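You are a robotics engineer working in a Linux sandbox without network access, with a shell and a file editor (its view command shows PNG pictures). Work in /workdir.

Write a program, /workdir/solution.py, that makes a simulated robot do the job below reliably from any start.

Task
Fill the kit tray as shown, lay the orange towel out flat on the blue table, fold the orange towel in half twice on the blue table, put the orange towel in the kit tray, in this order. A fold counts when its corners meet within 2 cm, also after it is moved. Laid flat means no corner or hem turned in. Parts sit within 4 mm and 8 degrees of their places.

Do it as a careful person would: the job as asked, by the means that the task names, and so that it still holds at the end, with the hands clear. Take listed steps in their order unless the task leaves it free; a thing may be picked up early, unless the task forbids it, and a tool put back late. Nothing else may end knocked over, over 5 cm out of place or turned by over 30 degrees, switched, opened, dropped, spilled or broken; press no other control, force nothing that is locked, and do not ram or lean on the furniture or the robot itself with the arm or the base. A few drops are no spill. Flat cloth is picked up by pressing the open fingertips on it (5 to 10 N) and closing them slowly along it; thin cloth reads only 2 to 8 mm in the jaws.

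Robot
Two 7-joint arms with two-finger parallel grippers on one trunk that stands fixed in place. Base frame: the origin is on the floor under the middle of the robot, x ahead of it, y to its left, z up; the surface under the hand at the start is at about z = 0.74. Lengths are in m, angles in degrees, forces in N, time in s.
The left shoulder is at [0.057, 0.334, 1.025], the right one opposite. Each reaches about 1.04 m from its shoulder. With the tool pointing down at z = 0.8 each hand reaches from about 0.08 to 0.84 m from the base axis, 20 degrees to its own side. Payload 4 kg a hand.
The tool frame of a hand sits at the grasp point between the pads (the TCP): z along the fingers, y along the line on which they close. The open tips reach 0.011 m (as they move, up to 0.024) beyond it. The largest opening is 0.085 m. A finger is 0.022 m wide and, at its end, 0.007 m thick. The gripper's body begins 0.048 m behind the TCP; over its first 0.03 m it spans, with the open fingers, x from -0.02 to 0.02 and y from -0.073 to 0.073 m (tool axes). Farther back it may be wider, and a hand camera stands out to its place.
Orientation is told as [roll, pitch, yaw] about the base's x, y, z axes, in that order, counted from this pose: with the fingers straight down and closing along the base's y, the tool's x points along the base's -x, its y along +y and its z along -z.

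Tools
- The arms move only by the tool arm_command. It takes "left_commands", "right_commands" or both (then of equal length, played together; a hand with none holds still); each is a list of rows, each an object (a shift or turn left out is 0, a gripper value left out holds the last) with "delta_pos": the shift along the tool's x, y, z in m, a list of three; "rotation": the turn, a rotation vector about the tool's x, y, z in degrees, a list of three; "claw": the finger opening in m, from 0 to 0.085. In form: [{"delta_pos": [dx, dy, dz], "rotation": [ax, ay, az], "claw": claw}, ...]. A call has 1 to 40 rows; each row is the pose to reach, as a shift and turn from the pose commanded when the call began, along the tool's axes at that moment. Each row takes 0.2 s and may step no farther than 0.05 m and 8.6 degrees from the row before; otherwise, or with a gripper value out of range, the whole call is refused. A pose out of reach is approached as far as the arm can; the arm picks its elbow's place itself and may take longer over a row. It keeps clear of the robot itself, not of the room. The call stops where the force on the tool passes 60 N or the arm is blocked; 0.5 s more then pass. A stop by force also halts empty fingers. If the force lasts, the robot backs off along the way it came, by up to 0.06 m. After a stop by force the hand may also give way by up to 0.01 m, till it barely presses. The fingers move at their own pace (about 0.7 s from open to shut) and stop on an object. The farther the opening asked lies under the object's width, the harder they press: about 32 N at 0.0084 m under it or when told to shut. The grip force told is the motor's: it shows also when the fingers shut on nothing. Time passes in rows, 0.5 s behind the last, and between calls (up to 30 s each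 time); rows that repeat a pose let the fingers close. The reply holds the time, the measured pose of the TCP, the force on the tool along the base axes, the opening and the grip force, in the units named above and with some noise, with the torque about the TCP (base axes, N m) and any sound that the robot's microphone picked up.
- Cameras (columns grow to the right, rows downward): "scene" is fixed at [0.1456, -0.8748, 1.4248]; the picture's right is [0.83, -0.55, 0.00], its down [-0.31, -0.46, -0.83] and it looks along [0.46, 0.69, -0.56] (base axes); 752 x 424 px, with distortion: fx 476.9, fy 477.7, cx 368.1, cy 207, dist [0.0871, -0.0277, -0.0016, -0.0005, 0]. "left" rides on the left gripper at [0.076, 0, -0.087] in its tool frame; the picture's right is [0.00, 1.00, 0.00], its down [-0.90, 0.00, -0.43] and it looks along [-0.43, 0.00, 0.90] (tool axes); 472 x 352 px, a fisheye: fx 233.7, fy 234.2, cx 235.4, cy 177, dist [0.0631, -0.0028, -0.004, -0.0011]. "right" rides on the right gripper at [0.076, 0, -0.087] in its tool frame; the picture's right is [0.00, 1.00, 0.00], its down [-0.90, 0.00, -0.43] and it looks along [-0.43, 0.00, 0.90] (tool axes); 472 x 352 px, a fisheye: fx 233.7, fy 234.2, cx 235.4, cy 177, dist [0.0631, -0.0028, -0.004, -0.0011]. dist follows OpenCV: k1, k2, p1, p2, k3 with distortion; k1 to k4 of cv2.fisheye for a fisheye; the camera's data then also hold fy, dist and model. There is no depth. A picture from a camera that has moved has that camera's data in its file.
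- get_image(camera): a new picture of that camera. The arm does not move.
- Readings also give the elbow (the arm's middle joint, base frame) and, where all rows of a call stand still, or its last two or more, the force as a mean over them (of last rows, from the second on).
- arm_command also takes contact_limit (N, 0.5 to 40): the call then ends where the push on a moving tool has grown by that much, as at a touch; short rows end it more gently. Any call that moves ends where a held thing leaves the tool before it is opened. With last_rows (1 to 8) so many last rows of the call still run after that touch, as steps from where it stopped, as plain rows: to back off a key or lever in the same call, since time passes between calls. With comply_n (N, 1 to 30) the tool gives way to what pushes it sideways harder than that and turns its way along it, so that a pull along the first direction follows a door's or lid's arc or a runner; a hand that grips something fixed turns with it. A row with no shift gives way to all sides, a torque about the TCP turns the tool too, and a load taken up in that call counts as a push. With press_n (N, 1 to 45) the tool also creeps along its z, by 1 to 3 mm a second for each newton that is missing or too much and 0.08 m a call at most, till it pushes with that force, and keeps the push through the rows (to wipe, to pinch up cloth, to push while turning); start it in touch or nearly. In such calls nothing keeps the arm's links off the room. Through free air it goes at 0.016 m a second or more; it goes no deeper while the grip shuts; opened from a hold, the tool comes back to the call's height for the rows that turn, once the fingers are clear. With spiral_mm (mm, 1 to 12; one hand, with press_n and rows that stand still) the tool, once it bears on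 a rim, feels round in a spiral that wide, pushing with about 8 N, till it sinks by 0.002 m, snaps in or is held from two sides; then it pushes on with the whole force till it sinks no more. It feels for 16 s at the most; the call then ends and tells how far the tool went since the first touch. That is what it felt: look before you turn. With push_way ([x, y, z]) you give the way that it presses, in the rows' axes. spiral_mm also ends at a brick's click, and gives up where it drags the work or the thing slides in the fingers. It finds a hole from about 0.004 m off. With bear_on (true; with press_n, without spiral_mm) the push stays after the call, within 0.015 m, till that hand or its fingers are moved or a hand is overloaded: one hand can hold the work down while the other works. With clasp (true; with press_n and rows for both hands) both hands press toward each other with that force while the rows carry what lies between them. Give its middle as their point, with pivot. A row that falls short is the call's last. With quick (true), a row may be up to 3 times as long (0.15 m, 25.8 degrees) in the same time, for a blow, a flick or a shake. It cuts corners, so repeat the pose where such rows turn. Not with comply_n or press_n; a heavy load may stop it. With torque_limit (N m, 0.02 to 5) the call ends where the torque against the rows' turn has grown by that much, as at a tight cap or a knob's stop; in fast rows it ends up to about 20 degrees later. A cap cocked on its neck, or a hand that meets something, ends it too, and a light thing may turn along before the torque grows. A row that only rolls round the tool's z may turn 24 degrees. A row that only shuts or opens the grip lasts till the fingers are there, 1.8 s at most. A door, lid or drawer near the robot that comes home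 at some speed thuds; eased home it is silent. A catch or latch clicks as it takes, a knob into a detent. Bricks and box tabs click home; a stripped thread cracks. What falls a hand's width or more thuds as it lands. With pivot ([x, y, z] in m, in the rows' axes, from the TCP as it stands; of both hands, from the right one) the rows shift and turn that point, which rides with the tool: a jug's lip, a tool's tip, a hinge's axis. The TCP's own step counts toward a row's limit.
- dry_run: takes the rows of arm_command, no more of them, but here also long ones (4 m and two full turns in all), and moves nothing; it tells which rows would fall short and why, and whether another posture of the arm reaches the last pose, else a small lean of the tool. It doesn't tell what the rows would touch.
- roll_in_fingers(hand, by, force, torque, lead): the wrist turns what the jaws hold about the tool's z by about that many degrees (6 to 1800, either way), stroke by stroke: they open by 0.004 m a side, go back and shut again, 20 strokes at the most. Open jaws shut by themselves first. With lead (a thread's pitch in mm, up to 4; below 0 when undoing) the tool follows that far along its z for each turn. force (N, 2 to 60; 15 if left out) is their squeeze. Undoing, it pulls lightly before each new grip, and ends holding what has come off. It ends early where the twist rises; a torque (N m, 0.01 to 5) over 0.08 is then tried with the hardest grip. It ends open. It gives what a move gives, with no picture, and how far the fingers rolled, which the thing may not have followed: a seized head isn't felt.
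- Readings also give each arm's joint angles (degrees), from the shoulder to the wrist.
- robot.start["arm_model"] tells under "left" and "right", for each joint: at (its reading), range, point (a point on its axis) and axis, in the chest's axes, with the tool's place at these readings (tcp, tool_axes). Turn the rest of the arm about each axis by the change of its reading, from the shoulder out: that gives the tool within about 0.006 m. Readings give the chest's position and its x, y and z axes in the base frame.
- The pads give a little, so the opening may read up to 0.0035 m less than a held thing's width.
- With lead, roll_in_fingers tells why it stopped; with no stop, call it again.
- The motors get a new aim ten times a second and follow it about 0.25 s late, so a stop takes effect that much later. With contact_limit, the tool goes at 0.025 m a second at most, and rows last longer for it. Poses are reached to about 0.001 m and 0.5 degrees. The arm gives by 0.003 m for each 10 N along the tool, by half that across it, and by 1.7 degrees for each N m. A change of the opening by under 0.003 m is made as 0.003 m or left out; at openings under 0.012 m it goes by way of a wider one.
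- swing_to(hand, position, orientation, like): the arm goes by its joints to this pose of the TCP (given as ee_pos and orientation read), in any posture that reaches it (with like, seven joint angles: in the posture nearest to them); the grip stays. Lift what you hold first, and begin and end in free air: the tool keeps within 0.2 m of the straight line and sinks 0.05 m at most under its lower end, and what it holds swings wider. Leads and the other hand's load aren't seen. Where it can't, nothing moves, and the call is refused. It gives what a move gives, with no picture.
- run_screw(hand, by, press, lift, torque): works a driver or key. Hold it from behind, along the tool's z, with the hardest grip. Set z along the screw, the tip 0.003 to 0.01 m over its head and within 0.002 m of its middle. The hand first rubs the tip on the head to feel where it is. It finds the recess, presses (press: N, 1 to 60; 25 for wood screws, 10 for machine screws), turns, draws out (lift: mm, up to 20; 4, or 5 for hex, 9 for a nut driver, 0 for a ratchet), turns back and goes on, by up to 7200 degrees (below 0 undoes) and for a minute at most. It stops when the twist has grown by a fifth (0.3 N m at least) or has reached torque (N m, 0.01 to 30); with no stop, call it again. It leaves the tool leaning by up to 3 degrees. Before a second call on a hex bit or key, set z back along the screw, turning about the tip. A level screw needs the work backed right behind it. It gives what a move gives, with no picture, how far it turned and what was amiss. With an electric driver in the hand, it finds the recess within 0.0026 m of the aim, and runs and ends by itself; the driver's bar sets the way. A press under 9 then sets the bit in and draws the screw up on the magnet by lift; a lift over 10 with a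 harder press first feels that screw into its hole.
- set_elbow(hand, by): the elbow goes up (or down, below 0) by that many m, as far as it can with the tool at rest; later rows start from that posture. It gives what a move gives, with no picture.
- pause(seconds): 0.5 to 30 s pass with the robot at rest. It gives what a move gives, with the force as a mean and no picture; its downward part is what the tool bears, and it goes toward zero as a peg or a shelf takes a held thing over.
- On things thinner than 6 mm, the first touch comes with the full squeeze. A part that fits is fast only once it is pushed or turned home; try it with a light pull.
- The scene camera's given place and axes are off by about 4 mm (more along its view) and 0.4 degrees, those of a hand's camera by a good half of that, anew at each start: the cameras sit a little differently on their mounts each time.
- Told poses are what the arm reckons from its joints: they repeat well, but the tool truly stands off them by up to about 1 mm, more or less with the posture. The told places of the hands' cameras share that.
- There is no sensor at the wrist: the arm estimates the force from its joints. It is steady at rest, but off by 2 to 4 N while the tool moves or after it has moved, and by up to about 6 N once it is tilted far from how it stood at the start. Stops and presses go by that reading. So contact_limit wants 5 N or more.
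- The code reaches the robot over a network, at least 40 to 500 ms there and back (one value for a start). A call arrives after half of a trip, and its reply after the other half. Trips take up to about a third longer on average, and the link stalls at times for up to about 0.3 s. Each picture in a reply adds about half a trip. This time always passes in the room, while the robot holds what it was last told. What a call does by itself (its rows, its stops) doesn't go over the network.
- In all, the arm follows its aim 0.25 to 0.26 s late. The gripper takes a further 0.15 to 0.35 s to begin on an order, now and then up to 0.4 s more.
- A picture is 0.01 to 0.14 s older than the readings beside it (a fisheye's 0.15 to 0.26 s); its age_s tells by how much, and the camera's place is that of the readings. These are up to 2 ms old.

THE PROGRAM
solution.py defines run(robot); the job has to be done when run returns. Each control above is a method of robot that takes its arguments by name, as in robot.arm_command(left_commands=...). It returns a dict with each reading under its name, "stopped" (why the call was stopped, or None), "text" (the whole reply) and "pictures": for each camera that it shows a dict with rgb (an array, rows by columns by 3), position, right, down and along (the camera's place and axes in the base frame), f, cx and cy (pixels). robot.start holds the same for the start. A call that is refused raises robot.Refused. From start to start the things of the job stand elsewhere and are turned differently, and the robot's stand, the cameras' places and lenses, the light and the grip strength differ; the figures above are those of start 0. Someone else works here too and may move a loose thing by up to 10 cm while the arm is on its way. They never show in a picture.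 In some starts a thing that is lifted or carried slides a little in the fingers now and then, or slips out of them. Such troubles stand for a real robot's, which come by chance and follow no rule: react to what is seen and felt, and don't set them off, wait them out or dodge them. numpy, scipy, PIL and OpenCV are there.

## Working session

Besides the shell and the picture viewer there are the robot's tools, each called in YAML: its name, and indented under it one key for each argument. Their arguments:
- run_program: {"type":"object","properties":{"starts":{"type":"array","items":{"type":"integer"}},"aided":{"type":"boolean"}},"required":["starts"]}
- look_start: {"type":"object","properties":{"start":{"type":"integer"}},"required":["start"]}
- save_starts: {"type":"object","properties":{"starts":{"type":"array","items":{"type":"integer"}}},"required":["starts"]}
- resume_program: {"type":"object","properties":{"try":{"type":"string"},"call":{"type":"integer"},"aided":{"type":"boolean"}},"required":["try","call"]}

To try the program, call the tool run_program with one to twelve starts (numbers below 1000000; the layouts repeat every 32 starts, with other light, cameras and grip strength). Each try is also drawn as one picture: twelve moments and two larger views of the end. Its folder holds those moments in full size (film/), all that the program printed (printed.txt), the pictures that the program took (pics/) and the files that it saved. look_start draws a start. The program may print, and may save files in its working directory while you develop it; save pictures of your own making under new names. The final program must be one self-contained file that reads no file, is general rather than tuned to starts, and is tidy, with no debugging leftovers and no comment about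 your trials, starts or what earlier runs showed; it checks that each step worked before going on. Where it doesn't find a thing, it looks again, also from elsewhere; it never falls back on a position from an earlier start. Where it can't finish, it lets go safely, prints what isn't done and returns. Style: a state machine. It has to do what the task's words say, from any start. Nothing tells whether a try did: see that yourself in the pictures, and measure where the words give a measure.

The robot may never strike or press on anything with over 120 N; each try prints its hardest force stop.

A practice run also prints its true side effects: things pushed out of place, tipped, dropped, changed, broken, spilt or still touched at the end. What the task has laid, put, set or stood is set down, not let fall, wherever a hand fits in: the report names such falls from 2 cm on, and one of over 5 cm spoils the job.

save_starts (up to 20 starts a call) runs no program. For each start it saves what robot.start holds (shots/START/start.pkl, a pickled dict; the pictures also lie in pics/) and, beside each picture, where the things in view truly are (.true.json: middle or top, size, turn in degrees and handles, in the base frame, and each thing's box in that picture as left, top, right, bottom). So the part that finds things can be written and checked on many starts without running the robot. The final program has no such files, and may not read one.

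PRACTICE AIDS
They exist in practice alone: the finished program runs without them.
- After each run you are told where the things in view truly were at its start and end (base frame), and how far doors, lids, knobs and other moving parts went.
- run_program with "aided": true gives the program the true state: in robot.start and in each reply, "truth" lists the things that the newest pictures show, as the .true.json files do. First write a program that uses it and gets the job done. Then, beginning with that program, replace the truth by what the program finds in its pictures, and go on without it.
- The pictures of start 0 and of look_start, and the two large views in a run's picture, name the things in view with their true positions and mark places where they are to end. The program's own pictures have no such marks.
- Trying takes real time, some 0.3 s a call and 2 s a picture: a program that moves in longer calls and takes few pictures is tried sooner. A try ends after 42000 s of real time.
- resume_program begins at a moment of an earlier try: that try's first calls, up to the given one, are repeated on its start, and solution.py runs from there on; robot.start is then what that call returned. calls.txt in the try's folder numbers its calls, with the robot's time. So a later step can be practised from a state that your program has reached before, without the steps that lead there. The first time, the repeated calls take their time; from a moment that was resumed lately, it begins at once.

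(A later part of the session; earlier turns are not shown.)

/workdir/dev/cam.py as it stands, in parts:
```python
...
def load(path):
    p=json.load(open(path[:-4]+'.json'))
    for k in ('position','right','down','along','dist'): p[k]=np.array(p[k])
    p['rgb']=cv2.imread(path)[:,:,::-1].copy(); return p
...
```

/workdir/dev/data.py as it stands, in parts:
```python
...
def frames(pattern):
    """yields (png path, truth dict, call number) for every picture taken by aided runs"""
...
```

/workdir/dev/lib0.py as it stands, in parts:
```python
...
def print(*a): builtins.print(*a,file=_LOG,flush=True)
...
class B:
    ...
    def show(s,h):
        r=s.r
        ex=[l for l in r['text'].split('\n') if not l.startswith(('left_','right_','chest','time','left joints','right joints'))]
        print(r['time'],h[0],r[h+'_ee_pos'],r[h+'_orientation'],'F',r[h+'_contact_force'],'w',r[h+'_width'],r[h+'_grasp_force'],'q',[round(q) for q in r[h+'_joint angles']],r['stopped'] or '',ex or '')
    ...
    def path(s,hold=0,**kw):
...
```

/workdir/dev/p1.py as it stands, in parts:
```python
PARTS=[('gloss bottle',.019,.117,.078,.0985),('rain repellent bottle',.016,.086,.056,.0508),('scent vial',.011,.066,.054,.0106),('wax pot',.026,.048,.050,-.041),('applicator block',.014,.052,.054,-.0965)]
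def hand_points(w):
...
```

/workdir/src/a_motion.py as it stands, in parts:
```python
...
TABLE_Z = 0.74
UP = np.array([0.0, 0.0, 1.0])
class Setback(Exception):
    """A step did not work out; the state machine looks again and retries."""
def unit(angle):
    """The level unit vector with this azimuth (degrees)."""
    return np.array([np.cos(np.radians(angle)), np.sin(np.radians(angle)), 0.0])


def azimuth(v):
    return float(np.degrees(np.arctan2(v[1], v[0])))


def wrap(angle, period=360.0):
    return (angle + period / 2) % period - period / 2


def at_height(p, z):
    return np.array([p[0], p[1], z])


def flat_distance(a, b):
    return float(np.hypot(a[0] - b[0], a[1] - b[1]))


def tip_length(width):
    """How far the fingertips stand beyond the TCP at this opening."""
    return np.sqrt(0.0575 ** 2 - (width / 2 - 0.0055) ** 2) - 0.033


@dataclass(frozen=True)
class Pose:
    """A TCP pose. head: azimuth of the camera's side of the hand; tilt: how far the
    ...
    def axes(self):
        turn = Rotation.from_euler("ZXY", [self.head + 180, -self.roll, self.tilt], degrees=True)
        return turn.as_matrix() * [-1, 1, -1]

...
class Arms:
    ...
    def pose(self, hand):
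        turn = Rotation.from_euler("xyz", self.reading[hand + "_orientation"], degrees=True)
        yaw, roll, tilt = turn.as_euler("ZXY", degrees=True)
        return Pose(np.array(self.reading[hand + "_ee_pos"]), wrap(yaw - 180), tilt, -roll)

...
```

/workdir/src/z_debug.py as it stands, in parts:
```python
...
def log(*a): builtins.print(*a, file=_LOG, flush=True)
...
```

View /workdir/view/a.png

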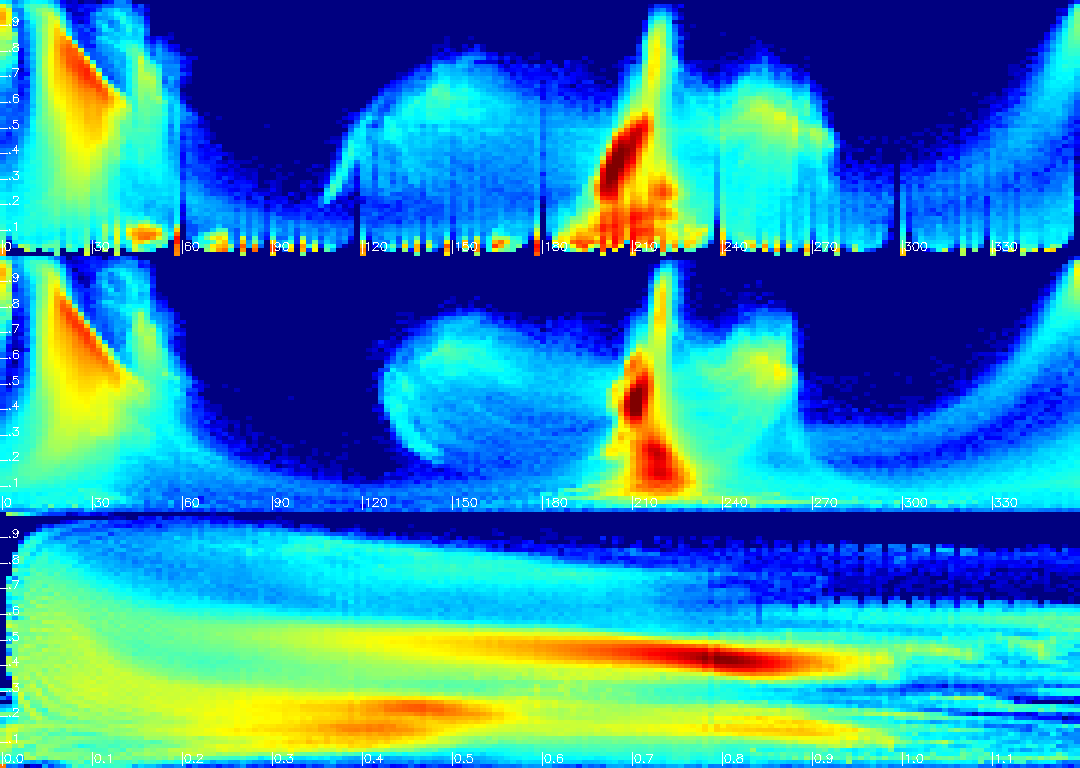

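```bash
cd /workdir; rm view/a.png; python3 - <<'E'
s=open('src/a_motion.py').read()
s=s.replace('''@dataclass(frozen=True)
class Pose:''','''def box_points(x, y, z, spacing=0.008):
    """Points that fill a box, given by its ranges."""
    ticks = [np.linspace(a, b, int(abs(b - a) / spacing) + 2) for a, b in (x, y, z)]
    return np.stack(np.meshgrid(*ticks), -1).reshape(-1, 3)


def finger_boxes(width):
    """The pads and links of both fingers in the tool frame, the two tips first."""
    tip, half = tip_length(width), width / 2
    pieces = [(0.011, half, half + 0.007, tip - 0.022, tip),
              (0.014, half, half + 0.016, tip - 0.040, tip - 0.022),
              (0.020, half, half + 0.032, tip - 0.062, tip - 0.040)]
    return [box_points((-x, x), (side * inner, side * outer), (back, front))
            for x, inner, outer, back, front in pieces for side in (1, -1)]


def hand_points(width):
    """The whole hand with its camera, in the tool frame."""
    return np.vstack(finger_boxes(width) + [
        box_points((-0.020, 0.020), (-0.073, 0.073), (-0.078, -0.048), 0.016),
        box_points((-0.040, 0.040), (-0.070, 0.070), (-0.140, -0.078), 0.02),
        box_points((-0.068, 0.100), (-0.030, 0.030), (-0.140, -0.075), 0.02)])


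@dataclass(frozen=True)
class Pose:''')
open('src/a_motion.py','w').write(s)
E
cat > src/b_view.py <<'E'

# ---------------------------------------------------------------- pictures

UNSEEN, OTHER, TABLE, DARK, LIGHT, PURPLE, BLUE, GREEN, YELLOW, RED, ORANGE = range(11)
TABLE_COLOUR = np.float32([0.45, 0.61, 0.79])


def classify(rgb):
    """Colour classes of a picture that is balanced on the table's blue."""
    hue, sat, value = cv2.split(cv2.cvtColor(rgb, cv2.COLOR_RGB2HSV))
    coloured = sat * value > 0.07
    yellow_from = 65 - 40 * sat
    rules = [(BLUE, coloured & (abs(hue - 217) < 14) & (sat > 0.70 - 0.1 * value)),
             (TABLE, coloured & (abs(hue - 210) < 15) & (sat > 0.31) & (value > 0.25)),
             (PURPLE, coloured & (abs(hue - 262) < 31) & (sat > 0.31)),
             (GREEN, coloured & (abs(hue - 145) < 45) & (sat > 0.25)),
             (RED, coloured & (abs(wrap(hue + 12)) < 20) & (sat > 0.45)),
             (YELLOW, coloured & (hue > yellow_from) & (hue < 85) & (sat > 0.25)),
             (ORANGE, coloured & (hue > 8) & (hue <= yellow_from) & (sat > 0.25)),
             (DARK, ((sat < 0.31) | ~coloured | (value < 0.25)) & (value < 0.62)),
             (LIGHT, sat < 0.31)]
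    return np.select([mask for _, mask in rules], [label for label, _ in rules], OTHER).astype(np.uint8)


def largest_blob(mask):
    labels, count = ndimage.label(mask)
    return labels == 1 + np.argmax(np.bincount(labels.ravel())[1:]) if count else mask


def convex_fill(canvas, pixels, value):
    hull = cv2.convexHull(np.round(np.clip(pixels, -1e4, 1e4) * 16).astype(np.int32))
    cv2.fillConvexPoly(canvas, hull, value, shift=4)


def climb(score, start, steps, halvings):
    """Pattern search for the greatest score. Returns the place and its score."""
    place, steps = np.array(start, float), np.array(steps, float)
    best = score(place)
    for _ in range(halvings):
        for _ in range(12):
            before = best
            for move in np.vstack([np.diag(steps), -np.diag(steps)]):
                if move.any() and (value := score(place + move)) > best:
                    place, best = place + move, value
            if best == before:
                break
        steps /= 2
    return place, best


class View:
    """One picture of a hand camera, with its geometry and colour classes."""

    def __init__(self, picture, pose, width, mount_error=np.zeros(3)):
        self.pose, self.width = pose, width
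        self.position = np.array(picture["position"]) + pose.axes @ mount_error
        self.axes = np.array([picture[name] for name in ("right", "down", "along")])
        self.focus = np.array([picture["f"], picture["fy"]])
        self.centre = np.array([picture["cx"], picture["cy"]])
        self.lens = np.poly1d([*picture["dist"][::-1], 1.0])
        rgb = cv2.GaussianBlur(np.asarray(picture["rgb"], np.float32) / 255, (0, 0), 0.6)
        self.rgb = rgb * self._balance(rgb)
        self.labels = classify(self.rgb)
        self._blank_hand()

    def project(self, points):
        d = (np.asarray(points) - self.position) @ self.axes.T
        across = np.hypot(d[..., 0], d[..., 1]) + 1e-12
        angle = np.minimum(np.arctan2(across, d[..., 2]), 1.5)
        return d[..., :2] * (angle * self.lens(angle ** 2) / across)[..., None] * self.focus + self.centre

    def on_plane(self, pixels, z):
        """Where the rays through these pixels meet a level plane."""
        d = (np.asarray(pixels, float) - self.centre) / self.focus
        bent = np.linalg.norm(d, axis=-1, keepdims=True) + 1e-12
        angles = np.linspace(0, 1.5, 300)
        angle = np.interp(bent, angles * self.lens(angles ** 2), angles)
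        ray = np.concatenate([d / bent * np.sin(angle), np.cos(angle)], -1) @ self.axes
        return self.position + ray * (z - self.position[2]) / np.minimum(ray[..., 2:], -1e-3)

    def sample(self, image, points, interpolation=cv2.INTER_LINEAR):
        """The image's values at a two-dimensional array of points."""
        return cv2.remap(image, self.project(points).astype(np.float32), None, interpolation)

    def labels_at(self, points):
        return self.sample(self.labels, points, cv2.INTER_NEAREST)

    @staticmethod
    def _balance(rgb):
        hue, sat, value = cv2.split(cv2.cvtColor(rgb, cv2.COLOR_RGB2HSV))
        table = (abs(hue - 205) < 25) & (sat > 0.12) & (value > 0.35)
        if table.sum() < 500:
            return np.ones(3, np.float32)
        chroma = sat * value
        table &= chroma > 0.75 * np.percentile(chroma[table], 80)
        return TABLE_COLOUR / np.median(rgb[table], axis=0)

    def _blank_hand(self):
        hidden = np.zeros_like(self.labels)
        for box in finger_boxes(self.width) + [box_points((-0.02, 0.02), (-0.073, 0.073), (-0.078, -0.048))]:
            convex_fill(hidden, self.project(self.pose.p + box @ self.pose.axes.T), 1)
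        rows, columns = np.indices(hidden.shape)
        hidden[np.hypot(columns - self.centre[0], rows - self.centre[1]) > 1.18 * self.focus[0]] = 1
        self.labels[cv2.dilate(hidden, np.ones((7, 7), np.uint8)) > 0] = UNSEEN

E
cat > dev/off.py <<'E'
import sys,glob,json,re,pickle,os
sys.path.insert(0,'dev')
for _f in sorted(glob.glob('src/[a-y]_*.py')): exec(compile(open(_f).read(),_f,'exec'))
import cam; from data import frames
np.set_printoptions(precision=4,suppress=True,linewidth=200)
def state(f,k):
    h=f[:-4].split('_')[-1]; last=None
    for l in open(os.path.dirname(f)+'/../log.txt'):
        m=re.match(r'\s+#(\d+) [\d.]+ (\w) (\[.*?\]) (\[.*?\]) F .*? w ([-\d.]+)',l)
        if m and int(m[1])<k and m[2]==h[0]: last=m
    y,r,t=Rotation.from_euler('xyz',eval(last[4]),degrees=True).as_euler('ZXY',degrees=True)
    return Pose(np.array(eval(last[3])),wrap(y-180),t,-r),float(last[5])
def view(f,k,err=np.zeros(3)): return View(cam.load(f),*state(f,k),err)
PAL=np.uint8([[0,0,0],[255,0,255],[230,190,150],[70,70,70],[255,255,255],[200,0,130],[255,0,0],[0,170,0],[0,255,255],[0,0,255],[0,140,255]])
def bgr(v): return np.clip(v.rgb[:,:,::-1]*255,0,255).astype(np.uint8).copy()
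def tile(ims,cols,out='view/a.png'):
    H=max(i.shape[0] for i in ims);W=max(i.shape[1] for i in ims)
    ims=[np.pad(i,((0,H-i.shape[0]),(0,W-i.shape[1]),(0,0))) for i in ims]
    while len(ims)%cols: ims.append(ims[0]*0)
    cv2.imwrite(out,np.vstack([np.hstack(ims[i:i+cols]) for i in range(0,len(ims),cols)]))
E
cat > /tmp/p.py <<'E'
exec(open('dev/off.py').read())
ims=[];F=[(f,T,k) for f,T,k in frames('019*') if 'scene' not in f]
for s,kk in ((0,18),(0,23),(12,15),(21,5)):
    f,T,k=[x for x in F if 'start%d/'%s in x[0] and x[2]==kk][0]; v=view(f,k); im=cv2.resize(bgr(v),None,fx=1.5,fy=1.5,interpolation=2)
    for b in finger_boxes(v.width): cv2.polylines(im,[cv2.convexHull(((v.project(v.pose.p+b@v.pose.axes.T)+.5)*1.5).astype(np.int32))],True,(0,255,0))
    ims+=[im] if s==0 else [cv2.resize(PAL[v.labels],None,fx=1.5,fy=1.5,interpolation=0)]
tile(ims,2)
E
python3 /tmp/p.py
```

```text
(no output)
```

View /workdir/view/a.png

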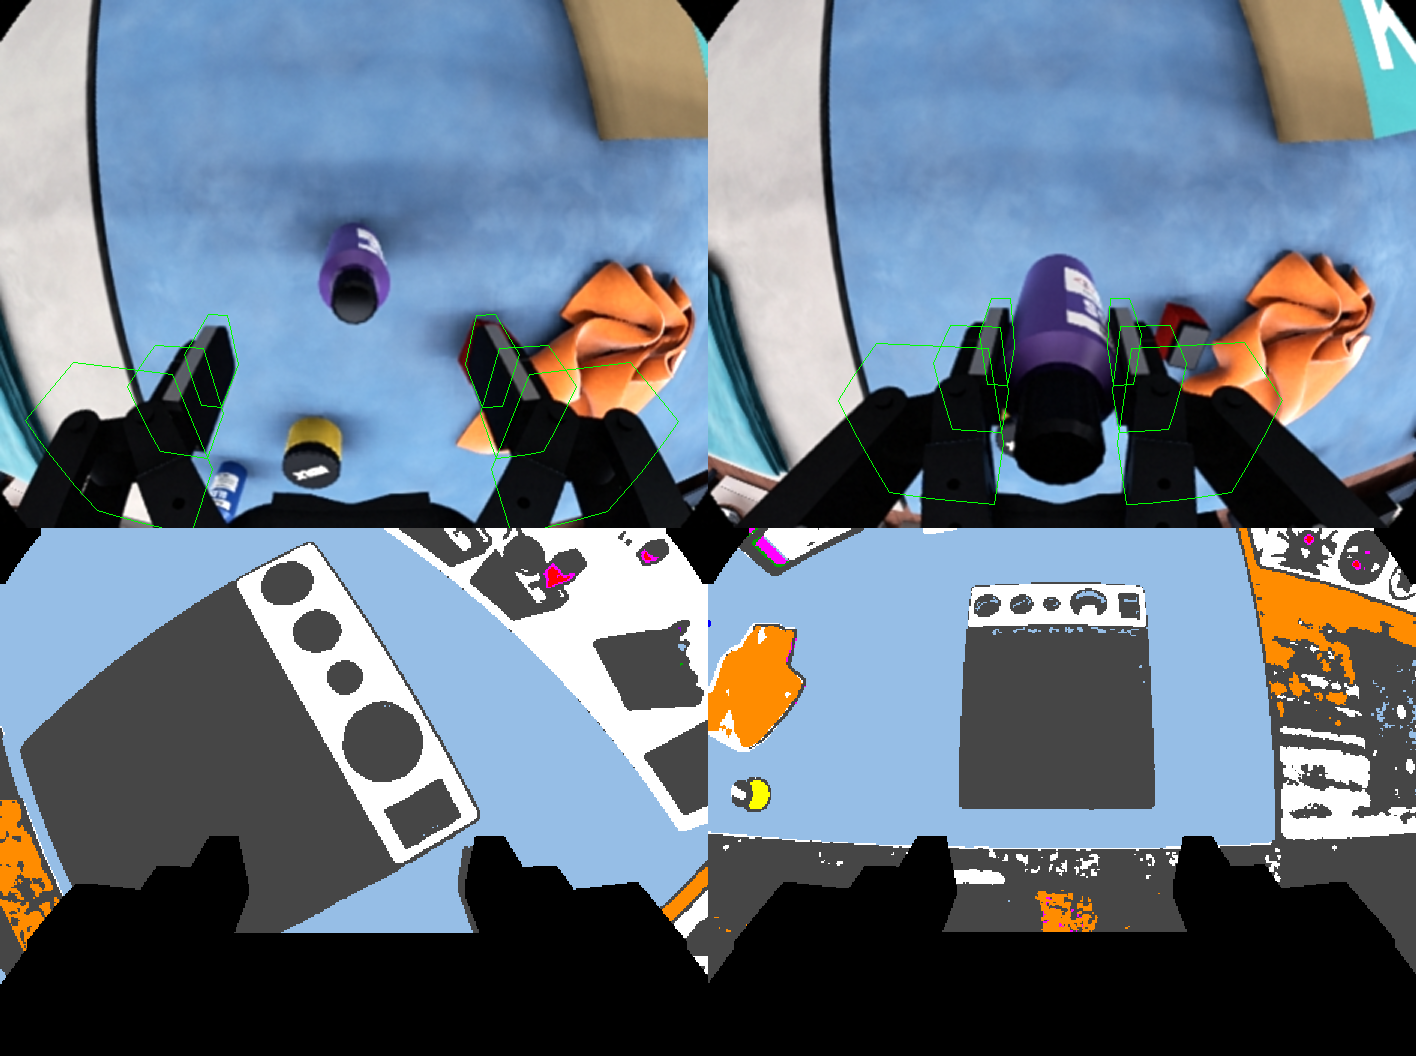

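```bash
cd /workdir; rm view/a.png; python3 - <<'E'
s=open('src/b_view.py').read()
s=s.replace(" + [box_points((-0.02, 0.02), (-0.073, 0.073), (-0.078, -0.048))]:",":")
s=s.replace('''        hidden[np.hypot(columns - self.centre[0], rows - self.centre[1]) > 1.18 * self.focus[0]] = 1
''','''        right, down = (columns - self.centre[0]) / self.focus[0], (rows - self.centre[1]) / self.focus[1]
        hidden[(np.hypot(right, down) > 1.18) | (down > 0.58) | ((down > 0.4) & (abs(right) > 0.4))] = 1
''')
open('src/b_view.py','w').write(s)
E
cat > src/c_things.py <<'E'

# ---------------------------------------------------------------- table and tray

@dataclass(frozen=True)
class Frame:
    """A level frame: its origin, and the azimuth of its x axis."""
    origin: np.ndarray
    ahead: float

    def point(self, x, y, z=TABLE_Z):
        x, y, z = (np.asarray(v, float)[..., None] for v in (x, y, z))
        return at_height(self.origin, 0) + x * unit(self.ahead) + y * unit(self.ahead + 90) + z * UP

    def coordinates(self, points):
        d = np.asarray(points) - self.origin
        return d @ unit(self.ahead), d @ unit(self.ahead + 90)

    def nudged(self, x, y, turn):
        return replace(self, origin=self.point(x, y), ahead=self.ahead + turn)


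@dataclass(frozen=True)
class Table(Frame):
    """The origin is the point of the near edge that lies closest to the robot."""
    right_end: float
    left_end: float

    FREE_DEPTH = 0.39  # the card and the carton stand behind this

    def carries(self, points, margin=0.0):
        x, y = self.coordinates(points)
        return (x > margin) & (x < 0.55) & (y > self.right_end + margin) & (y < self.left_end - margin)


def find_table(views):
    grid = Frame(np.zeros(3), 0).point(*np.mgrid[0:1.3:0.004, -1.2:1.2:0.004])
    blue = np.any([view.labels_at(grid) == TABLE for view in views], axis=0)
    points = grid[largest_blob(ndimage.binary_opening(blue, iterations=3))]
    if len(points) < 6000:
        raise Setback("the blue table is not in sight")
    outline = points[cv2.convexHull(np.float32(points[:, :2]), returnPoints=False).ravel()]
    sides = [(a, b) for a, b in itertools.combinations(outline, 2) if flat_distance(a, b) > 0.3]

    def support(side):
        normal = unit(wrap(azimuth(side[1] - side[0]) + 90, 180))
        depth = (points - side[0]) @ normal
        return np.count_nonzero(abs(depth) < 0.008) if depth.min() > -0.008 else 0

    a, b = max(sides, key=support)
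    ahead = wrap(azimuth(b - a) + 90, 180)
    along = outline @ unit(ahead + 90)
    return Table(unit(ahead) * (a @ unit(ahead)), ahead, along.min(), along.max())


class Tray(Frame):
    """The origin is the middle of the row of pockets."""
    FLOOR_Z, SEAT_Z, INSERT_Z, RIM_Z = 0.744, 0.748, 0.770, 0.772
    HALF_WIDTH, NEAR_END, FAR_END, WALL = 0.126, -0.280, 0.040, 0.005
    INSERT_HALF_DEPTH = 0.035

    def pocket(self, kind):
        return self.point(0, kind.pocket_y, self.SEAT_Z)

    def surface_z(self, points):
        """The height of the tray, or of the table beside it, under these points."""
        x, y = self.coordinates(points)
        inside = np.minimum(np.minimum(x - self.NEAR_END, self.FAR_END - x), self.HALF_WIDTH - abs(y))
        return np.select([inside < 0, inside < self.WALL, x > -self.INSERT_HALF_DEPTH],
                         [TABLE_Z, self.RIM_Z, self.INSERT_Z], self.FLOOR_Z)


def insert_edges():
    """Points on the edges of the light insert, and the directions toward their light side."""
    def rectangle(y, half_x, half_y, light):
        for sign in (1, -1):
            for s in np.arange(0.003 - half_y, half_y - 0.002, 0.003):
                yield sign * half_x, y + s, sign * light, 0
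            for s in np.arange(0.003 - half_x, half_x - 0.002, 0.003):
                yield s, y + sign * half_y, 0, sign * light

    rows = list(rectangle(0, Tray.INSERT_HALF_DEPTH, Tray.HALF_WIDTH - 0.004, -1))
    for kind in KIT:
        if kind.is_round:
            radius = kind.width / 2 + 0.001
            rows += [(radius * np.cos(a), kind.pocket_y + radius * np.sin(a), np.cos(a), np.sin(a))
                     for a in np.arange(0, 2 * np.pi, 0.003 / radius)]
        else:
            rows += rectangle(kind.pocket_y, kind.length / 2 + 0.001, kind.width / 2 + 0.001, 1)
    return np.array(rows).T


def fit_tray(guess, view):
    """Lays the insert's edges over the picture. Returns the tray and the share of edges that show."""
    x, y, toward_x, toward_y = insert_edges()
    brightness = np.ascontiguousarray(view.rgb[..., 0])

    def contrast(tray, spread):
        offsets = spread * np.array([[1], [0.5], [-0.5], [-1]])
        points = tray.point(x + offsets * toward_x, y + offsets * toward_y, Tray.INSERT_Z)
        rise = [0.5, 0.5, -0.5, -0.5] @ view.sample(brightness, points)
        return np.tanh(3 * rise) * (view.labels_at(points) != UNSEEN).all(0)

    tray = guess
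    for spread in (0.006, 0.002):
        best, _ = climb(lambda d: contrast(tray.nudged(*d), spread).sum(), [0, 0, 0],
                        [spread / 2, spread / 2, 300 * spread], 4)
        tray = tray.nudged(*best)
    return tray, np.mean(contrast(tray, 0.003) > 0.25)


def find_tray(table, views):
    """Searches the table for the insert's pattern of light and dark."""
    cell = 0.003
    x, y = np.mgrid[0.1:0.55:cell, table.right_end - 0.05:table.left_end:cell]
    grid = table.point(x, y, Tray.INSERT_Z)
    edge_x, edge_y, toward_x, toward_y = insert_edges()
    found = []
    for view in views:
        picture = view.sample(np.minimum(view.rgb[..., 0], view.rgb[..., 2]), grid)
        matches = []
        for turn in range(-24, 25, 3):
            stencil = np.zeros((71, 101), np.float32)
            for sign in (1, -1):
                spots = Frame(np.zeros(3), turn).point(edge_x + 0.004 * sign * toward_x,
                                                       edge_y + 0.004 * sign * toward_y)
                np.add.at(stencil, tuple(np.round(spots[:, :2] / cell + [35, 50]).astype(int).T), sign)
            match = cv2.filter2D(picture, -1, stencil)
            matches.append((match.max(), turn, grid.reshape(-1, 3)[match.argmax()]))
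        _, turn, middle = max(matches, key=lambda m: m[0])
        found.append(fit_tray(Tray(middle, table.ahead + turn), view))
    tray, share = max(found, key=lambda f: f[1])
    return tray if share > 0.4 else None


# ---------------------------------------------------------------- the kit's parts

def rings(*profile):
    """Points of a solid of revolution, from (radius, height) pairs."""
    return np.array([r * unit(a) + z * UP for r, z in profile for a in range(0, 360, 15)])


@dataclass(frozen=True, eq=False)
class Kind:
    """A part of the kit; its own z runs from the foot to the cap."""
    name: str
    width: float
    length: float
    height: float
    grip_height: float
    pocket_y: float
    body_colour: int
    body: np.ndarray
    cap_colour: int
    cap: np.ndarray
    labelled: bool = False

    @property
    def is_round(self):
        return self.width == self.length


# In the order of the card's steps.
KIT = [
    Kind("gloss bottle", 0.038, 0.038, 0.117, 0.074, 0.0990,
         PURPLE, rings((0.018, 0), (0.019, 0.002), (0.019, 0.045), (0.019, 0.088), (0.012, 0.096)),
         DARK, rings((0.012, 0.096), (0.012, 0.117)), labelled=True),
    Kind("rain repellent bottle", 0.032, 0.032, 0.086, 0.052, 0.0510,
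         BLUE, rings((0.015, 0), (0.016, 0.002), (0.016, 0.03), (0.016, 0.061), (0.0105, 0.068)),
         DARK, rings((0.0105, 0.068), (0.0105, 0.086)), labelled=True),
    Kind("scent vial", 0.022, 0.022, 0.066, 0.052, 0.0105,
         GREEN, rings((0.0105, 0), (0.0105, 0.047)), LIGHT, rings((0.011, 0.047), (0.011, 0.066))),
    Kind("wax pot", 0.052, 0.052, 0.048, 0.040, -0.0415,
         YELLOW, rings((0.025, 0), (0.025, 0.034)), DARK, rings((0.026, 0.034), (0.026, 0.048))),
    Kind("applicator block", 0.028, 0.042, 0.052, 0.038, -0.0970,
         RED, box_points((-0.014, 0.014), (-0.021, 0.021), (0, 0.042), 0.02),
         DARK, box_points((-0.013, 0.013), (-0.020, 0.020), (0.042, 0.052), 0.02)),
]


@dataclass(frozen=True)
class Part:
    kind: Kind
    middle: np.ndarray
    axes: np.ndarray

    def place(self, points):
        """From the part's own frame into the base frame."""
        return self.middle + (points - UP * self.kind.height / 2) @ self.axes.T

    @property
    def points(self):
        return self.place(np.vstack([self.kind.body, self.kind.cap]))

    @property
    def foot(self):
        return self.place(np.zeros(3))

    @property
    def lean(self):
        return np.degrees(np.arccos(np.clip(self.axes[2, 2], -1, 1)))

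    def moved(self, x, y, z=0.0, turn=0.0, tip=0.0):
        """Shifted, turned about the upright, and tipped farther the way that it leans."""
        hinge = unit(azimuth(self.axes[:, 2]) + 90)
        rotation = cv2.Rodrigues(UP * np.radians(turn))[0] @ cv2.Rodrigues(hinge * np.radians(tip))[0]
        return Part(self.kind, self.middle + [x, y, z], rotation @ self.axes)


def seated(kind, tray):
    """The part as it stands in its pocket."""
    return Part(kind, tray.pocket(kind) + UP * kind.height / 2, np.eye(3)).moved(0, 0, 0, tray.ahead + 90)


class Match:
    """Tells how well a part in a given pose agrees with the colours in one picture."""
    ZOOM = 3

    def __init__(self, kind, view):
        self.view = view
        body, cap = np.full((2, ORANGE + 1), -0.4, np.float32)
        body[[TABLE, DARK, LIGHT]] = (-1, -0.5, 0.4) if kind.labelled else (-1, -0.6, -0.8)
        cap[[TABLE, kind.body_colour]] = -1
        body[kind.body_colour], cap[kind.cap_colour] = 1, 0.8
        body[UNSEEN] = cap[UNSEEN] = 0
        self.worth = [cv2.resize(table[view.labels], None, fx=self.ZOOM, fy=self.ZOOM) for table in (body, cap)]

    def tally(self, part, hidden_below=0.0):
        """The summed worth of the pixels that the part covers, and their number."""
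        solids = [np.maximum(part.place(solid), [-9, -9, hidden_below]) for solid in (part.kind.body, part.kind.cap)]
        outlines = [(self.view.project(solid) + 0.5) * self.ZOOM - 0.5 for solid in solids]
        size = self.worth[0].shape[::-1]
        low = np.clip(np.vstack(outlines).min(0) - 1, 0, size).astype(int)
        high = np.clip(np.vstack(outlines).max(0) + 2, 0, size).astype(int)
        if (high <= low).any():
            return 0.0, 0
        canvas = np.zeros((high - low)[::-1], np.uint8)
        cap_in_front = (self.view.position - solids[1][0]) @ part.axes[:, 2] > 0
        for piece in (0, 1) if cap_in_front else (1, 0):
            convex_fill(canvas, outlines[piece] - low, piece + 1)
        window = np.s_[low[1]:high[1], low[0]:high[0]]
        return sum(self.worth[piece][window][canvas == piece + 1].sum() for piece in (0, 1)), np.count_nonzero(canvas)

    def score(self, part, hidden_below=0.0):
        return self.tally(part, hidden_below)[0]

    def quality(self, part, hidden_below=0.0):
        worth, count = self.tally(part, hidden_below)
        return worth / max(count, 200)


def resting_turns(kind):
    """The ways in which the part can rest: on its foot, on a side, on its cap."""
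    spins = [0] if kind.is_round else [0, 90]
    turns = [0] if kind.is_round else range(0, 180, 30)
    angles = [(turn, lean, 0) for lean in (0, 180) for turn in turns]
    angles += [(turn, 90, spin) for turn in range(0, 360, 30) for spin in spins]
    return Rotation.from_euler("ZYZ", angles, degrees=True).as_matrix()


def refine(part, matches, step=0.004, free=False):
    """Shifts and turns the part to its best agreement; free lets it also rise and tip."""
    turn = 0 if part.kind.is_round and abs(part.axes[2, 2]) > 0.999 else 8
    best, score = climb(lambda d: sum(match.score(part.moved(*d)) for match in matches),
                        np.zeros(5), [step, step, step * free, turn, 8 * free], 5)
    return part.moved(*best), score


def find_part(kind, views, table, tray):
    """The pose that explains the pictures best, or None."""
    matches = [Match(kind, view) for view in views]
    sightings = []
    for view in views:
        _, _, stats, centroids = cv2.connectedComponentsWithStats(np.uint8(view.labels == kind.body_colour))
        blobs = [(area, pixel) for area, pixel in zip(stats[1:, cv2.CC_STAT_AREA], centroids[1:])
                 if area > 6 and table.carries(view.on_plane(pixel, TABLE_Z + 0.03), -0.03)]
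        sightings += [(view, pixel) for _, pixel in sorted(blobs, key=lambda blob: -blob[0])[:3]]
    guesses = {}
    for (number, (view, pixel)), axes in itertools.product(enumerate(sightings), resting_turns(kind)):
        part = Part(kind, np.zeros(3), axes)
        body, bottom = part.place(UP * kind.body[:, 2].max() / 2), part.points[:, 2].min()
        for level in (TABLE_Z, Tray.FLOOR_Z, Tray.INSERT_Z):
            guess = part.moved(*view.on_plane(pixel, level + body[2] - bottom) - body)
            if level == TABLE_Z or abs(tray.surface_z(guess.middle) - level) < 0.003:
                score = sum(match.score(guess) for match in matches)
                guesses.setdefault((number, round(part.lean), level), []).append((score, guess))
    leaders = sorted((max(group, key=lambda g: g[0]) for group in guesses.values()), key=lambda g: -g[0])
    leaders = [guess for _, guess in leaders]
    fits = [refine(guess, matches) for stance in (0, 90, 180)
            for guess in [guess for guess in leaders if round(guess.lean) == stance][:3]]
    if not fits:
        return None
    part, score = max(fits, key=lambda fit: fit[1] * (1.1 if fit[0].lean < 1 else 1))
    if part.lean > 1 and len(views) > 1:
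        propped, better = refine(part, matches, free=True)
        if better > 1.1 * score and propped.points[:, 2].min() > TABLE_Z - 0.004:
            part = propped
    return part if max(match.quality(part) for match in matches) > 0.35 else None

E
cat > /tmp/p.py <<'E'
exec(open('dev/off.py').read())
import time
F=[(f,T,k) for f,T,k in frames('019*') if 'scene' not in f]
for d in sorted({f.split('/')[1] for f,_,_ in F}):
    G=[x for x in F if x[0].split('/')[1]==d][:5]; V=[view(f,k) for f,T,k in G]; T=G[0][1]
    t0=time.time(); tb=find_table(V[:2]); t1=time.time(); tr=find_tray(tb,V[:2]); t2=time.time()
    true=np.array(G[-1][1]['kit tray_top']['top'])+[.155,0,0]; tt=T['blue table_top']['top']
    e=lambda t:'(%.1f %.1f %.1f)'%(*(t.origin-true)[:2]*1e3,t.ahead)
    o=[fit_tray(tr,v) for v in V[1:]]
    P=[find_part(k,V[:2],tb,tr) for k in KIT]; t3=time.time()
    print(d[4:],'edge %.3f %.1f L%.3f'%(tb.origin[0]-tt[0]+.364,tb.ahead,tb.left_end-tt[1]-.64),*[e(t)+'%.2f'%s for t,s in o],'|',*['None' if p is None else '%.0f/%.0f'%(flat_distance(p.middle,T[p.kind.name]['centre'])*1e3,p.lean) for p in P],'yaw %.0f'%wrap(azimuth(P[4].axes[:,0])-T['applicator block']['yaw'],180) if P[4] else '','t %.1f %.1f %.1f'%(t1-t0,t2-t1,t3-t2))
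E
python3 /tmp/p.py
```

```text
start0 edge -0.004 -0.0 L0.014 (-0.6 -0.9 0.1)1.00 (1.1 -1.2 -0.1)1.00 (1.6 -2.6 -0.0)1.00 (2.4 -2.6 -0.0)1.00 | 5/0 6/0 0/0 3/0 2/0 yaw -6 t 0.1 0.2 1.4
start1 edge 0.002 -0.2 L0.023 (5.6 2.8 0.2)1.00 (5.6 -0.0 0.2)1.00 (3.6 0.3 0.1)1.00 (0.6 -0.1 0.0)1.00 | 4/0 None 4/0 5/0 3/0 yaw -7 t 0.1 0.2 1.1
start12 edge -0.008 -0.0 L0.014 (-3.3 5.3 -0.1)0.91 (3.9 1.5 -0.1)0.94 (-0.5 1.6 -0.2)0.91 (-3.1 -1.6 -0.1)0.93 | 4/0 None 2/0 None None  t 0.1 0.2 0.9
start13 edge -0.006 -0.2 L0.013 (0.9 1.6 -0.2)1.00 (1.9 0.8 0.0)1.00 (1.1 0.9 -0.0)1.00 (0.3 -0.2 -0.0)1.00 | 7/0 None 6/0 None 7/0 yaw -3 t 0.1 0.2 0.6
start18 edge -0.004 0.0 L0.010 (-1.5 1.6 0.0)1.00 (2.5 2.4 -0.1)0.99 (-0.2 0.4 -0.1)0.94 (-0.9 -3.9 -0.1)0.94 | 1/0 2/0 1/0 2/0 2/0 yaw 3 t 0.1 0.2 1.0
start21 edge -0.002 -0.2 L0.015 (1.6 1.3 0.1)0.99 (3.1 0.5 0.1)1.00 (1.0 0.4 0.1)0.99 (-1.0 -1.6 0.1)0.99 | 8/0 None 9/0 None 10/0 yaw -2 t 0.1 0.2 1.4
start26 edge -0.008 -0.0 L0.010 (3.4 1.5 -0.5)1.00 (5.3 -1.5 -0.3)1.00 (4.0 1.4 -0.4)1.00 (0.4 1.5 -0.3)0.99 | 6/0 None 1/0 None None  t 0.1 0.3 1.9
start29 edge -0.004 -0.0 L0.016 (2.5 -1.0 0.1)1.00 (2.8 -1.1 0.1)1.00 (1.2 -0.3 0.1)1.00 (0.4 -1.4 0.1)1.00 | 2/0 None 2/0 5/0 1/0 yaw 2 t 0.1 0.3 1.4
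start4 edge -0.002 -0.7 L0.028 (6.4 -0.3 0.1)1.00 (4.6 -2.8 -0.1)1.00 (4.1 -0.3 -0.1)1.00 (2.0 1.2 -0.1)0.99 | 9/0 5/0 6/0 11/0 6/0 yaw 1 t 0.1 0.2 0.7
start5 edge -0.004 0.2 L0.005 (4.7 3.3 0.1)0.98 (5.5 0.4 0.1)1.00 (2.4 1.9 0.1)1.00 (-1.5 0.4 0.1)1.00 | 3/0 2/0 0/0 1/0 3/0 yaw 4 t 0.1 0.2 1.4
start6 edge -0.005 0.2 L0.017 (4.8 1.3 0.1)1.00 (4.4 -0.1 0.2)1.00 (2.8 0.2 0.2)1.00 (1.1 -0.6 0.1)1.00 | 2/0 2/0 3/0 None 3/0 yaw 0 t 0.1 0.3 1.7
start7 edge -0.004 -0.0 L0.010 (2.1 2.4 -0.0)1.00 (4.0 0.6 -0.0)0.98 (1.1 1.1 -0.0)0.97 (-1.3 -0.5 -0.0)0.98 | 1/0 None 3/0 None 1/0 yaw -3 t 0.1 0.2 0.8
```

```bash
cd /workdir; cat > /tmp/q.py <<'E'
exec(open('dev/off.py').read())
ims=[]
for s in (1,12,13,21,26):
    f,T,k=next(frames('019_start%d'%s)); v=view(f,k)
    for n in ('rain repellent bottle','wax pot','applicator block','scent vial'):
        u=np.clip(v.project(T[n]['centre']).astype(int),22,999); w=np.s_[u[1]-22:u[1]+22,u[0]-22:u[0]+22]
        ims+=[cv2.resize(x[w],None,fx=4,fy=4,interpolation=0) for x in (bgr(v),PAL[v.labels])]
        if n[0] in 'r':
            u=v.project(np.array(T[n]['centre'])+[0,0,.005]).round().astype(int); print(s,cv2.cvtColor(v.rgb,cv2.COLOR_RGB2HSV)[u[1]+2,u[0]-9:u[0]+1:2].round(2).tolist().__str__().replace('0000','')[:0],np.round(cv2.cvtColor(v.rgb,cv2.COLOR_RGB2HSV)[u[1]+2,u[0]-9:u[0]+1:2],2).ravel())
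tile(ims,8)
E
python3 /tmp/q.py
```

```text
1  [221.49   0.36   0.66 221.42   0.53   0.66 220.21   0.7    0.68 220.21   0.74   0.61 219.72   0.78   0.4 ]
12  [215.99   0.53   0.64 218.89   0.66   0.62 219.86   0.79   0.57 220.7    0.82   0.54 221.15   0.83   0.52]
13  [214.42   0.49   0.64 216.22   0.53   0.64 217.87   0.62   0.65 218.62   0.73   0.66 219.47   0.71   0.69]
21  [211.95   0.45   0.8  212.5    0.47   0.77 214.7    0.37   0.86 216.72   0.34   0.86 218.91   0.5    0.69]
26  [213.92   0.43   0.75 215.91   0.38   0.8  218.26   0.34   0.8  220.37   0.33   0.79 220.83   0.4    0.74]
```

View /workdir/view/a.png

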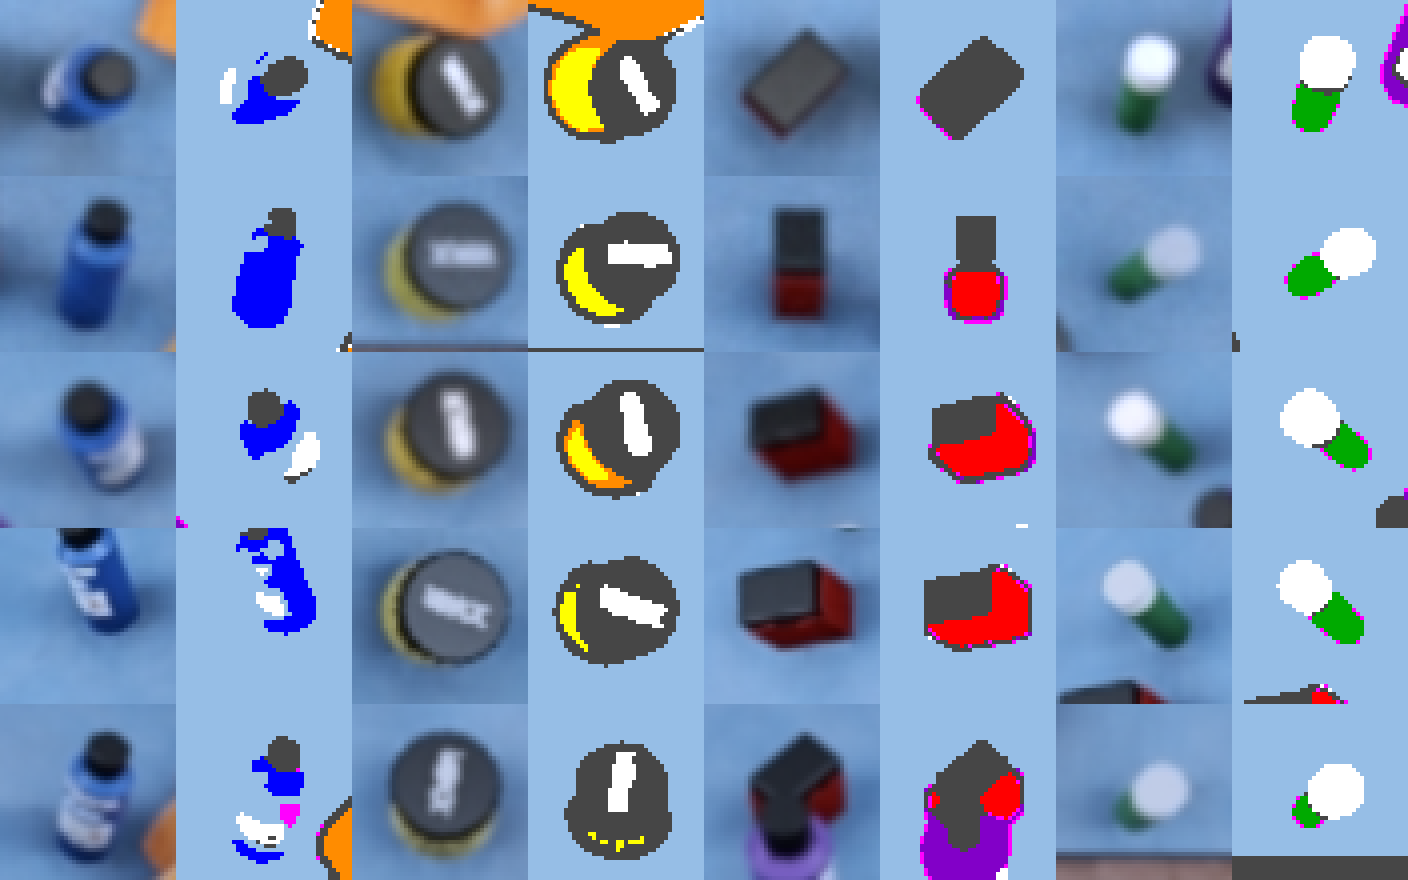

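```bash
cd /workdir; rm view/a.png; python3 - <<'E'
s=open('src/b_view.py').read()
s=s.replace("UNSEEN, OTHER, TABLE, DARK, LIGHT, PURPLE, BLUE, GREEN, YELLOW, RED, ORANGE = range(11)","UNSEEN, OTHER, TABLE, DARK, LIGHT, BLUISH, PURPLE, BLUE, GREEN, YELLOW, RED, ORANGE = range(12)")
s=s.replace('''    yellow_from =''','''    grey = ~coloured | (value < 0.22) | (sat < 0.31 + 0.25 * np.maximum(0, 0.7 - value))
    yellow_from =''')
s=s.replace('''(TABLE, coloured & (abs(hue - 210) < 15) & (sat > 0.31) & (value > 0.25)),''','''(TABLE, ~grey & (hue > 195) & (hue < 217)),
             (BLUISH, ~grey & (hue >= 217) & (hue <= 231)),''')
s=s.replace('''(DARK, ((sat < 0.31) | ~coloured | (value < 0.25)) & (value < 0.62)),
             (LIGHT, sat < 0.31)]''','''(DARK, grey & (value < 0.62)),
             (LIGHT, grey)]''')
open('src/b_view.py','w').write(s)
s=open('src/c_things.py').read()
s=s.replace('''        body[[TABLE, DARK, LIGHT]] = (-1, -0.5, 0.4) if kind.labelled else (-1, -0.6, -0.8)
        cap[[TABLE, kind.body_colour]] = -1
''','''        body[[TABLE, DARK, LIGHT, BLUISH]] = (-1, -0.4, 0.4, 0.5) if kind.labelled else (-1, -0.4, -0.8, -0.2)
        cap[[TABLE, kind.body_colour, LIGHT, BLUISH]] = -1, -1, -0.2, 0.1
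''').replace("body[UNSEEN] = cap[UNSEEN] = 0","body[[UNSEEN, OTHER]] = cap[[UNSEEN, OTHER]] = 0").replace("> 0.35 else None","> 0.2 else None")
open('src/c_things.py','w').write(s)
E
python3 /tmp/p.py | cut -d'|' -f2
cat > /tmp/c.py <<'E'
exec(open('dev/off.py').read())
import copy
F=[(f,T,k) for f,T,k in frames('019*') if 'scene' not in f]
def edges(tray,v):
    x,y,tx,ty=insert_edges(); o=np.linspace(-.003,.003,13)[:,None]
    P=tray.point(x+o*tx,y+o*ty,.77); g=np.diff(v.sample(np.ascontiguousarray(v.rgb[...,0]),P),axis=0); w=np.maximum(g,0)**2
    ok=(g.sum(0)>.12)&(v.labels_at(P)!=UNSEEN).all(0); s=(w*(o[1:]+o[:-1])/2).sum(0)/(w.sum(0)+1e-9)
    return v.project(tray.point(x+s*tx,y+s*ty,.77))[ok],ok
def fingers(v,dt=0):
    ch=np.ascontiguousarray(v.rgb[...,2]-v.rgb[...,0]); t=tip_length(v.width)+dt; h=v.width/2; L=[]
    for s in (1,-1):
        c=np.array([[-.011,s*h,t-.02],[-.011,s*h,t],[.011,s*h,t],[.011,s*(h+.007),t],[.011,s*(h+.007),t-.015]])
        L+=[(np.linspace(a,b,10)[1:-1],s) for a,b in zip(c,c[1:])]
    def sc(e):
        r=0
        for P,s in L:
            u=v.project(v.pose.p+(P-e)@v.pose.axes.T); d=u[-1]-u[0]; n=s*np.array([d[1],-d[0]])/np.linalg.norm(d)
            q=cv2.remap(ch,np.float32([u+k*n for k in (2,1,-1,-2)]),None,cv2.INTER_LINEAR); r+=([1,1,-1,-1]@q).sum()
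        return r
    from scipy.optimize import minimize
    e0=max(itertools.product(*[np.arange(-.006,.0061,.003)]*3),key=lambda e:sc(np.array(e)))
    r=minimize(lambda e:-sc(e*1e-3),np.array(e0)*1e3,method='Powell'); return r.x,-r.fun
allres=[]
for d in sorted({f.split('/')[1] for f,_,_ in F}):
    G=[x for x in F if x[0].split('/')[1]==d]; V=[view(f,k) for f,T,k in G[1:5]]
    true=np.array(G[4][1]['kit tray_top']['top'])+[.155,0,0]; tr=Tray(true,0)
    E=[edges(fit_tray(tr,v)[0],v) for v in V]; x,y,tx,ty=insert_edges()
    def res(p,full=False):
        t=tr.nudged(p[0]*1e-3,p[1]*1e-3,p[2]); out=[]
        for v,(px,ok) in zip(V,E):
            w=copy.copy(v); w.position=v.position+v.pose.axes@p[3:6]*1e-3; w.axes=v.axes@Rotation.from_rotvec(v.pose.axes@p[6:9],degrees=True).as_matrix().T
            a,b=t.coordinates(w.on_plane(px,.77)); r=((a-x[ok])*tx[ok]+(b-y[ok])*ty[ok])*1e3-p[9]; out.append(r)
            if full: z=np.full(len(x),np.nan); z[ok]=r; allres.append(z)
        return np.concatenate(out+[p[3:6]/2*3,p[6:9]/.2*3])
    r=least_squares(res,np.zeros(10),diff_step=None,x_scale=1); res(r.x,True); p=r.x
    eff=p[3:6]+np.cross(np.radians(p[6:9]),[-76,0,98])
    f,T,k=[g for g in G[5:] if 'right' in g[0] and state(g[0],g[2])[1]>.084][0]; e,s=fingers(view(f,k))
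    print(d[4:],p[:3].round(1),p[3:6].round(1),p[6:].round(2),'rms %.2f'%r.fun.std(),'eff',eff.round(1),'fing',e.round(1),'diff',(e-eff).round(1),round(s))
R=np.nanmean(allres,0); i=len(x)
for k in KIT:
    m=(abs(y-k.pocket_y)<k.width/2+.002)&(abs(x)<.03); A=np.c_[tx[m],ty[m],np.ones(m.sum())]; print(k.name,np.linalg.lstsq(A,R[m],rcond=None)[0].round(2))
print([R[m].mean().round(2) for m in (x>.0345,x<-.0345,y>.1215,y<-.1215)])
E
python3 /tmp/c.py
```

```text
 6/0 3/0 0/0 3/0 6/0 yaw -80 t 0.1 0.2 1.4
 5/0 3/0 3/0 4/0 3/0 yaw -2 t 0.1 0.2 1.0
 2/0 1/0 2/0 4/0 3/0 yaw -4 t 0.1 0.2 1.1
 12/180 8/0 6/0 1/0 7/0 yaw -4 t 0.1 0.4 1.0
 1/0 1/0 1/0 2/0 2/0 yaw 3 t 0.1 0.2 1.1
 8/0 32/82 9/0 7/0 10/0 yaw -2 t 0.1 0.2 1.3
 6/0 4/0 1/0 5/0 1/0 yaw 4 t 0.1 0.3 1.2
 2/0 2/0 2/0 4/0 1/0 yaw 2 t 0.1 0.2 1.6
 9/0 5/0 6/0 11/0 7/0 yaw 1 t 0.1 0.2 0.8
 6/180 4/0 0/0 1/0 7/0 yaw -74 t 0.1 0.3 1.4
 1/0 1/0 3/0 2/0 3/0 yaw 1 t 0.1 0.3 1.8
 1/0 2/0 3/0 1/0 2/0 yaw -3 t 0.1 0.3 1.5
start0 [ 2.1 -2.   0. ] [ 0.  -1.6 -1.3] [-0.19  0.2  -0.09  0.25] rms 0.83 eff [ 0.4 -1.2 -1. ] fing [ 1.4 -1.6 -0.3] diff [ 1.  -0.4  0.7] 12
start1 [ 3.2 -2.2 -0.3] [ 0.7  1.8 -0.6] [-0.32 -0.2   0.31  0.13] rms 0.84 eff [ 0.4  1.9 -0.9] fing [0.5 2.4 0.6] diff [0.1 0.5 1.4] 20
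start12 [ 1.7 -2.1 -0.1] [ 2.1  3.4 -3.6] [-0.22  0.07 -0.05  0.03] rms 0.80 eff [ 2.2  3.9 -3.5] fing [ 3.6  2.6 -3. ] diff [ 1.4 -1.3  0.5] 16
start13 [ 1.5 -0.6  0.1] [ 1.4 -0.2 -1.5] [-0.26 -0.15 -0.19  0.21] rms 0.80 eff [ 1.1  0.5 -1.7] fing [-1.1 -6.2  7.1] diff [-2.2 -6.7  8.8] 5
start18 [ 2.9 -2.  -0.1] [ 2.8  2.5 -1.1] [0.05 0.12 0.08 0.23] rms 0.80 eff [ 3.   2.4 -0.9] fing [-5.9  5.7  0. ] diff [-8.9  3.3  0.9] 6
start21 [ 1.8 -2.3  0.2] [1.3 1.5 0.9] [-0.23 -0.11 -0.13  0.12] rms 0.77 eff [1.1 2.1 0.7] fing [  0.8   6.1 -11.2] diff [ -0.4   4.  -11.9] 14
start26 [ 1.9 -2.  -0.1] [-1.   2.  -2.3] [-0.15 -0.15 -0.26  0.3 ] rms 0.85 eff [-1.3  2.6 -2.5] fing [-0.6  4.2 -0.6] diff [0.6 1.7 1.9] 20
start29 [ 1.7 -2.1  0.1] [1.  1.3 0.5] [-0.03 -0.18 -0.03  0.24] rms 0.81 eff [0.7 1.4 0.2] fing [  4.6   7.  -10.4] diff [  3.9   5.6 -10.6] 12
start4 [ 2. -2.  0.] [-0.3  0.9 -2.3] [-0.1  -0.38 -0.08  0.32] rms 0.87 eff [-1.   1.2 -2.8] fing [ 3.5 -4.1 -5.6] diff [ 4.5 -5.3 -2.8] 4
start5 [ 2.2 -2.3  0.1] [1.1 3.  0.1] [-0.28 -0.3  -0.02  0.11] rms 0.79 eff [ 0.5  3.5 -0.3] fing [  4.1  -5.3 -18.8] diff [  3.6  -8.8 -18.5] 8
start6 [ 2.9 -1.7 -0. ] [0.8 1.2 0.8] [-0.2  -0.17  0.16  0.29] rms 0.81 eff [0.5 1.3 0.6] fing [2.7 3.6 0.2] diff [ 2.2  2.2 -0.4] 14
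start7 [ 1.7 -1.9  0. ] [0.7 2.2 1.1] [-0.22 -0.1  -0.05  0.12] rms 0.66 eff [0.5 2.7 1. ] fing [ 7.6 -2.2 -8.8] diff [ 7.  -4.9 -9.8] 6
gloss bottle [-0.17 -0.34 -0.41]
rain repellent bottle [-0.18 -0.24 -0.39]
scent vial [-0.16 -0.54 -0.41]
wax pot [-0.26 -0.42 -0.34]
applicator block [-0.18 -0.88 -0.31]
[np.float64(0.48), np.float64(0.74), np.float64(-1.8), np.float64(0.85)]
```

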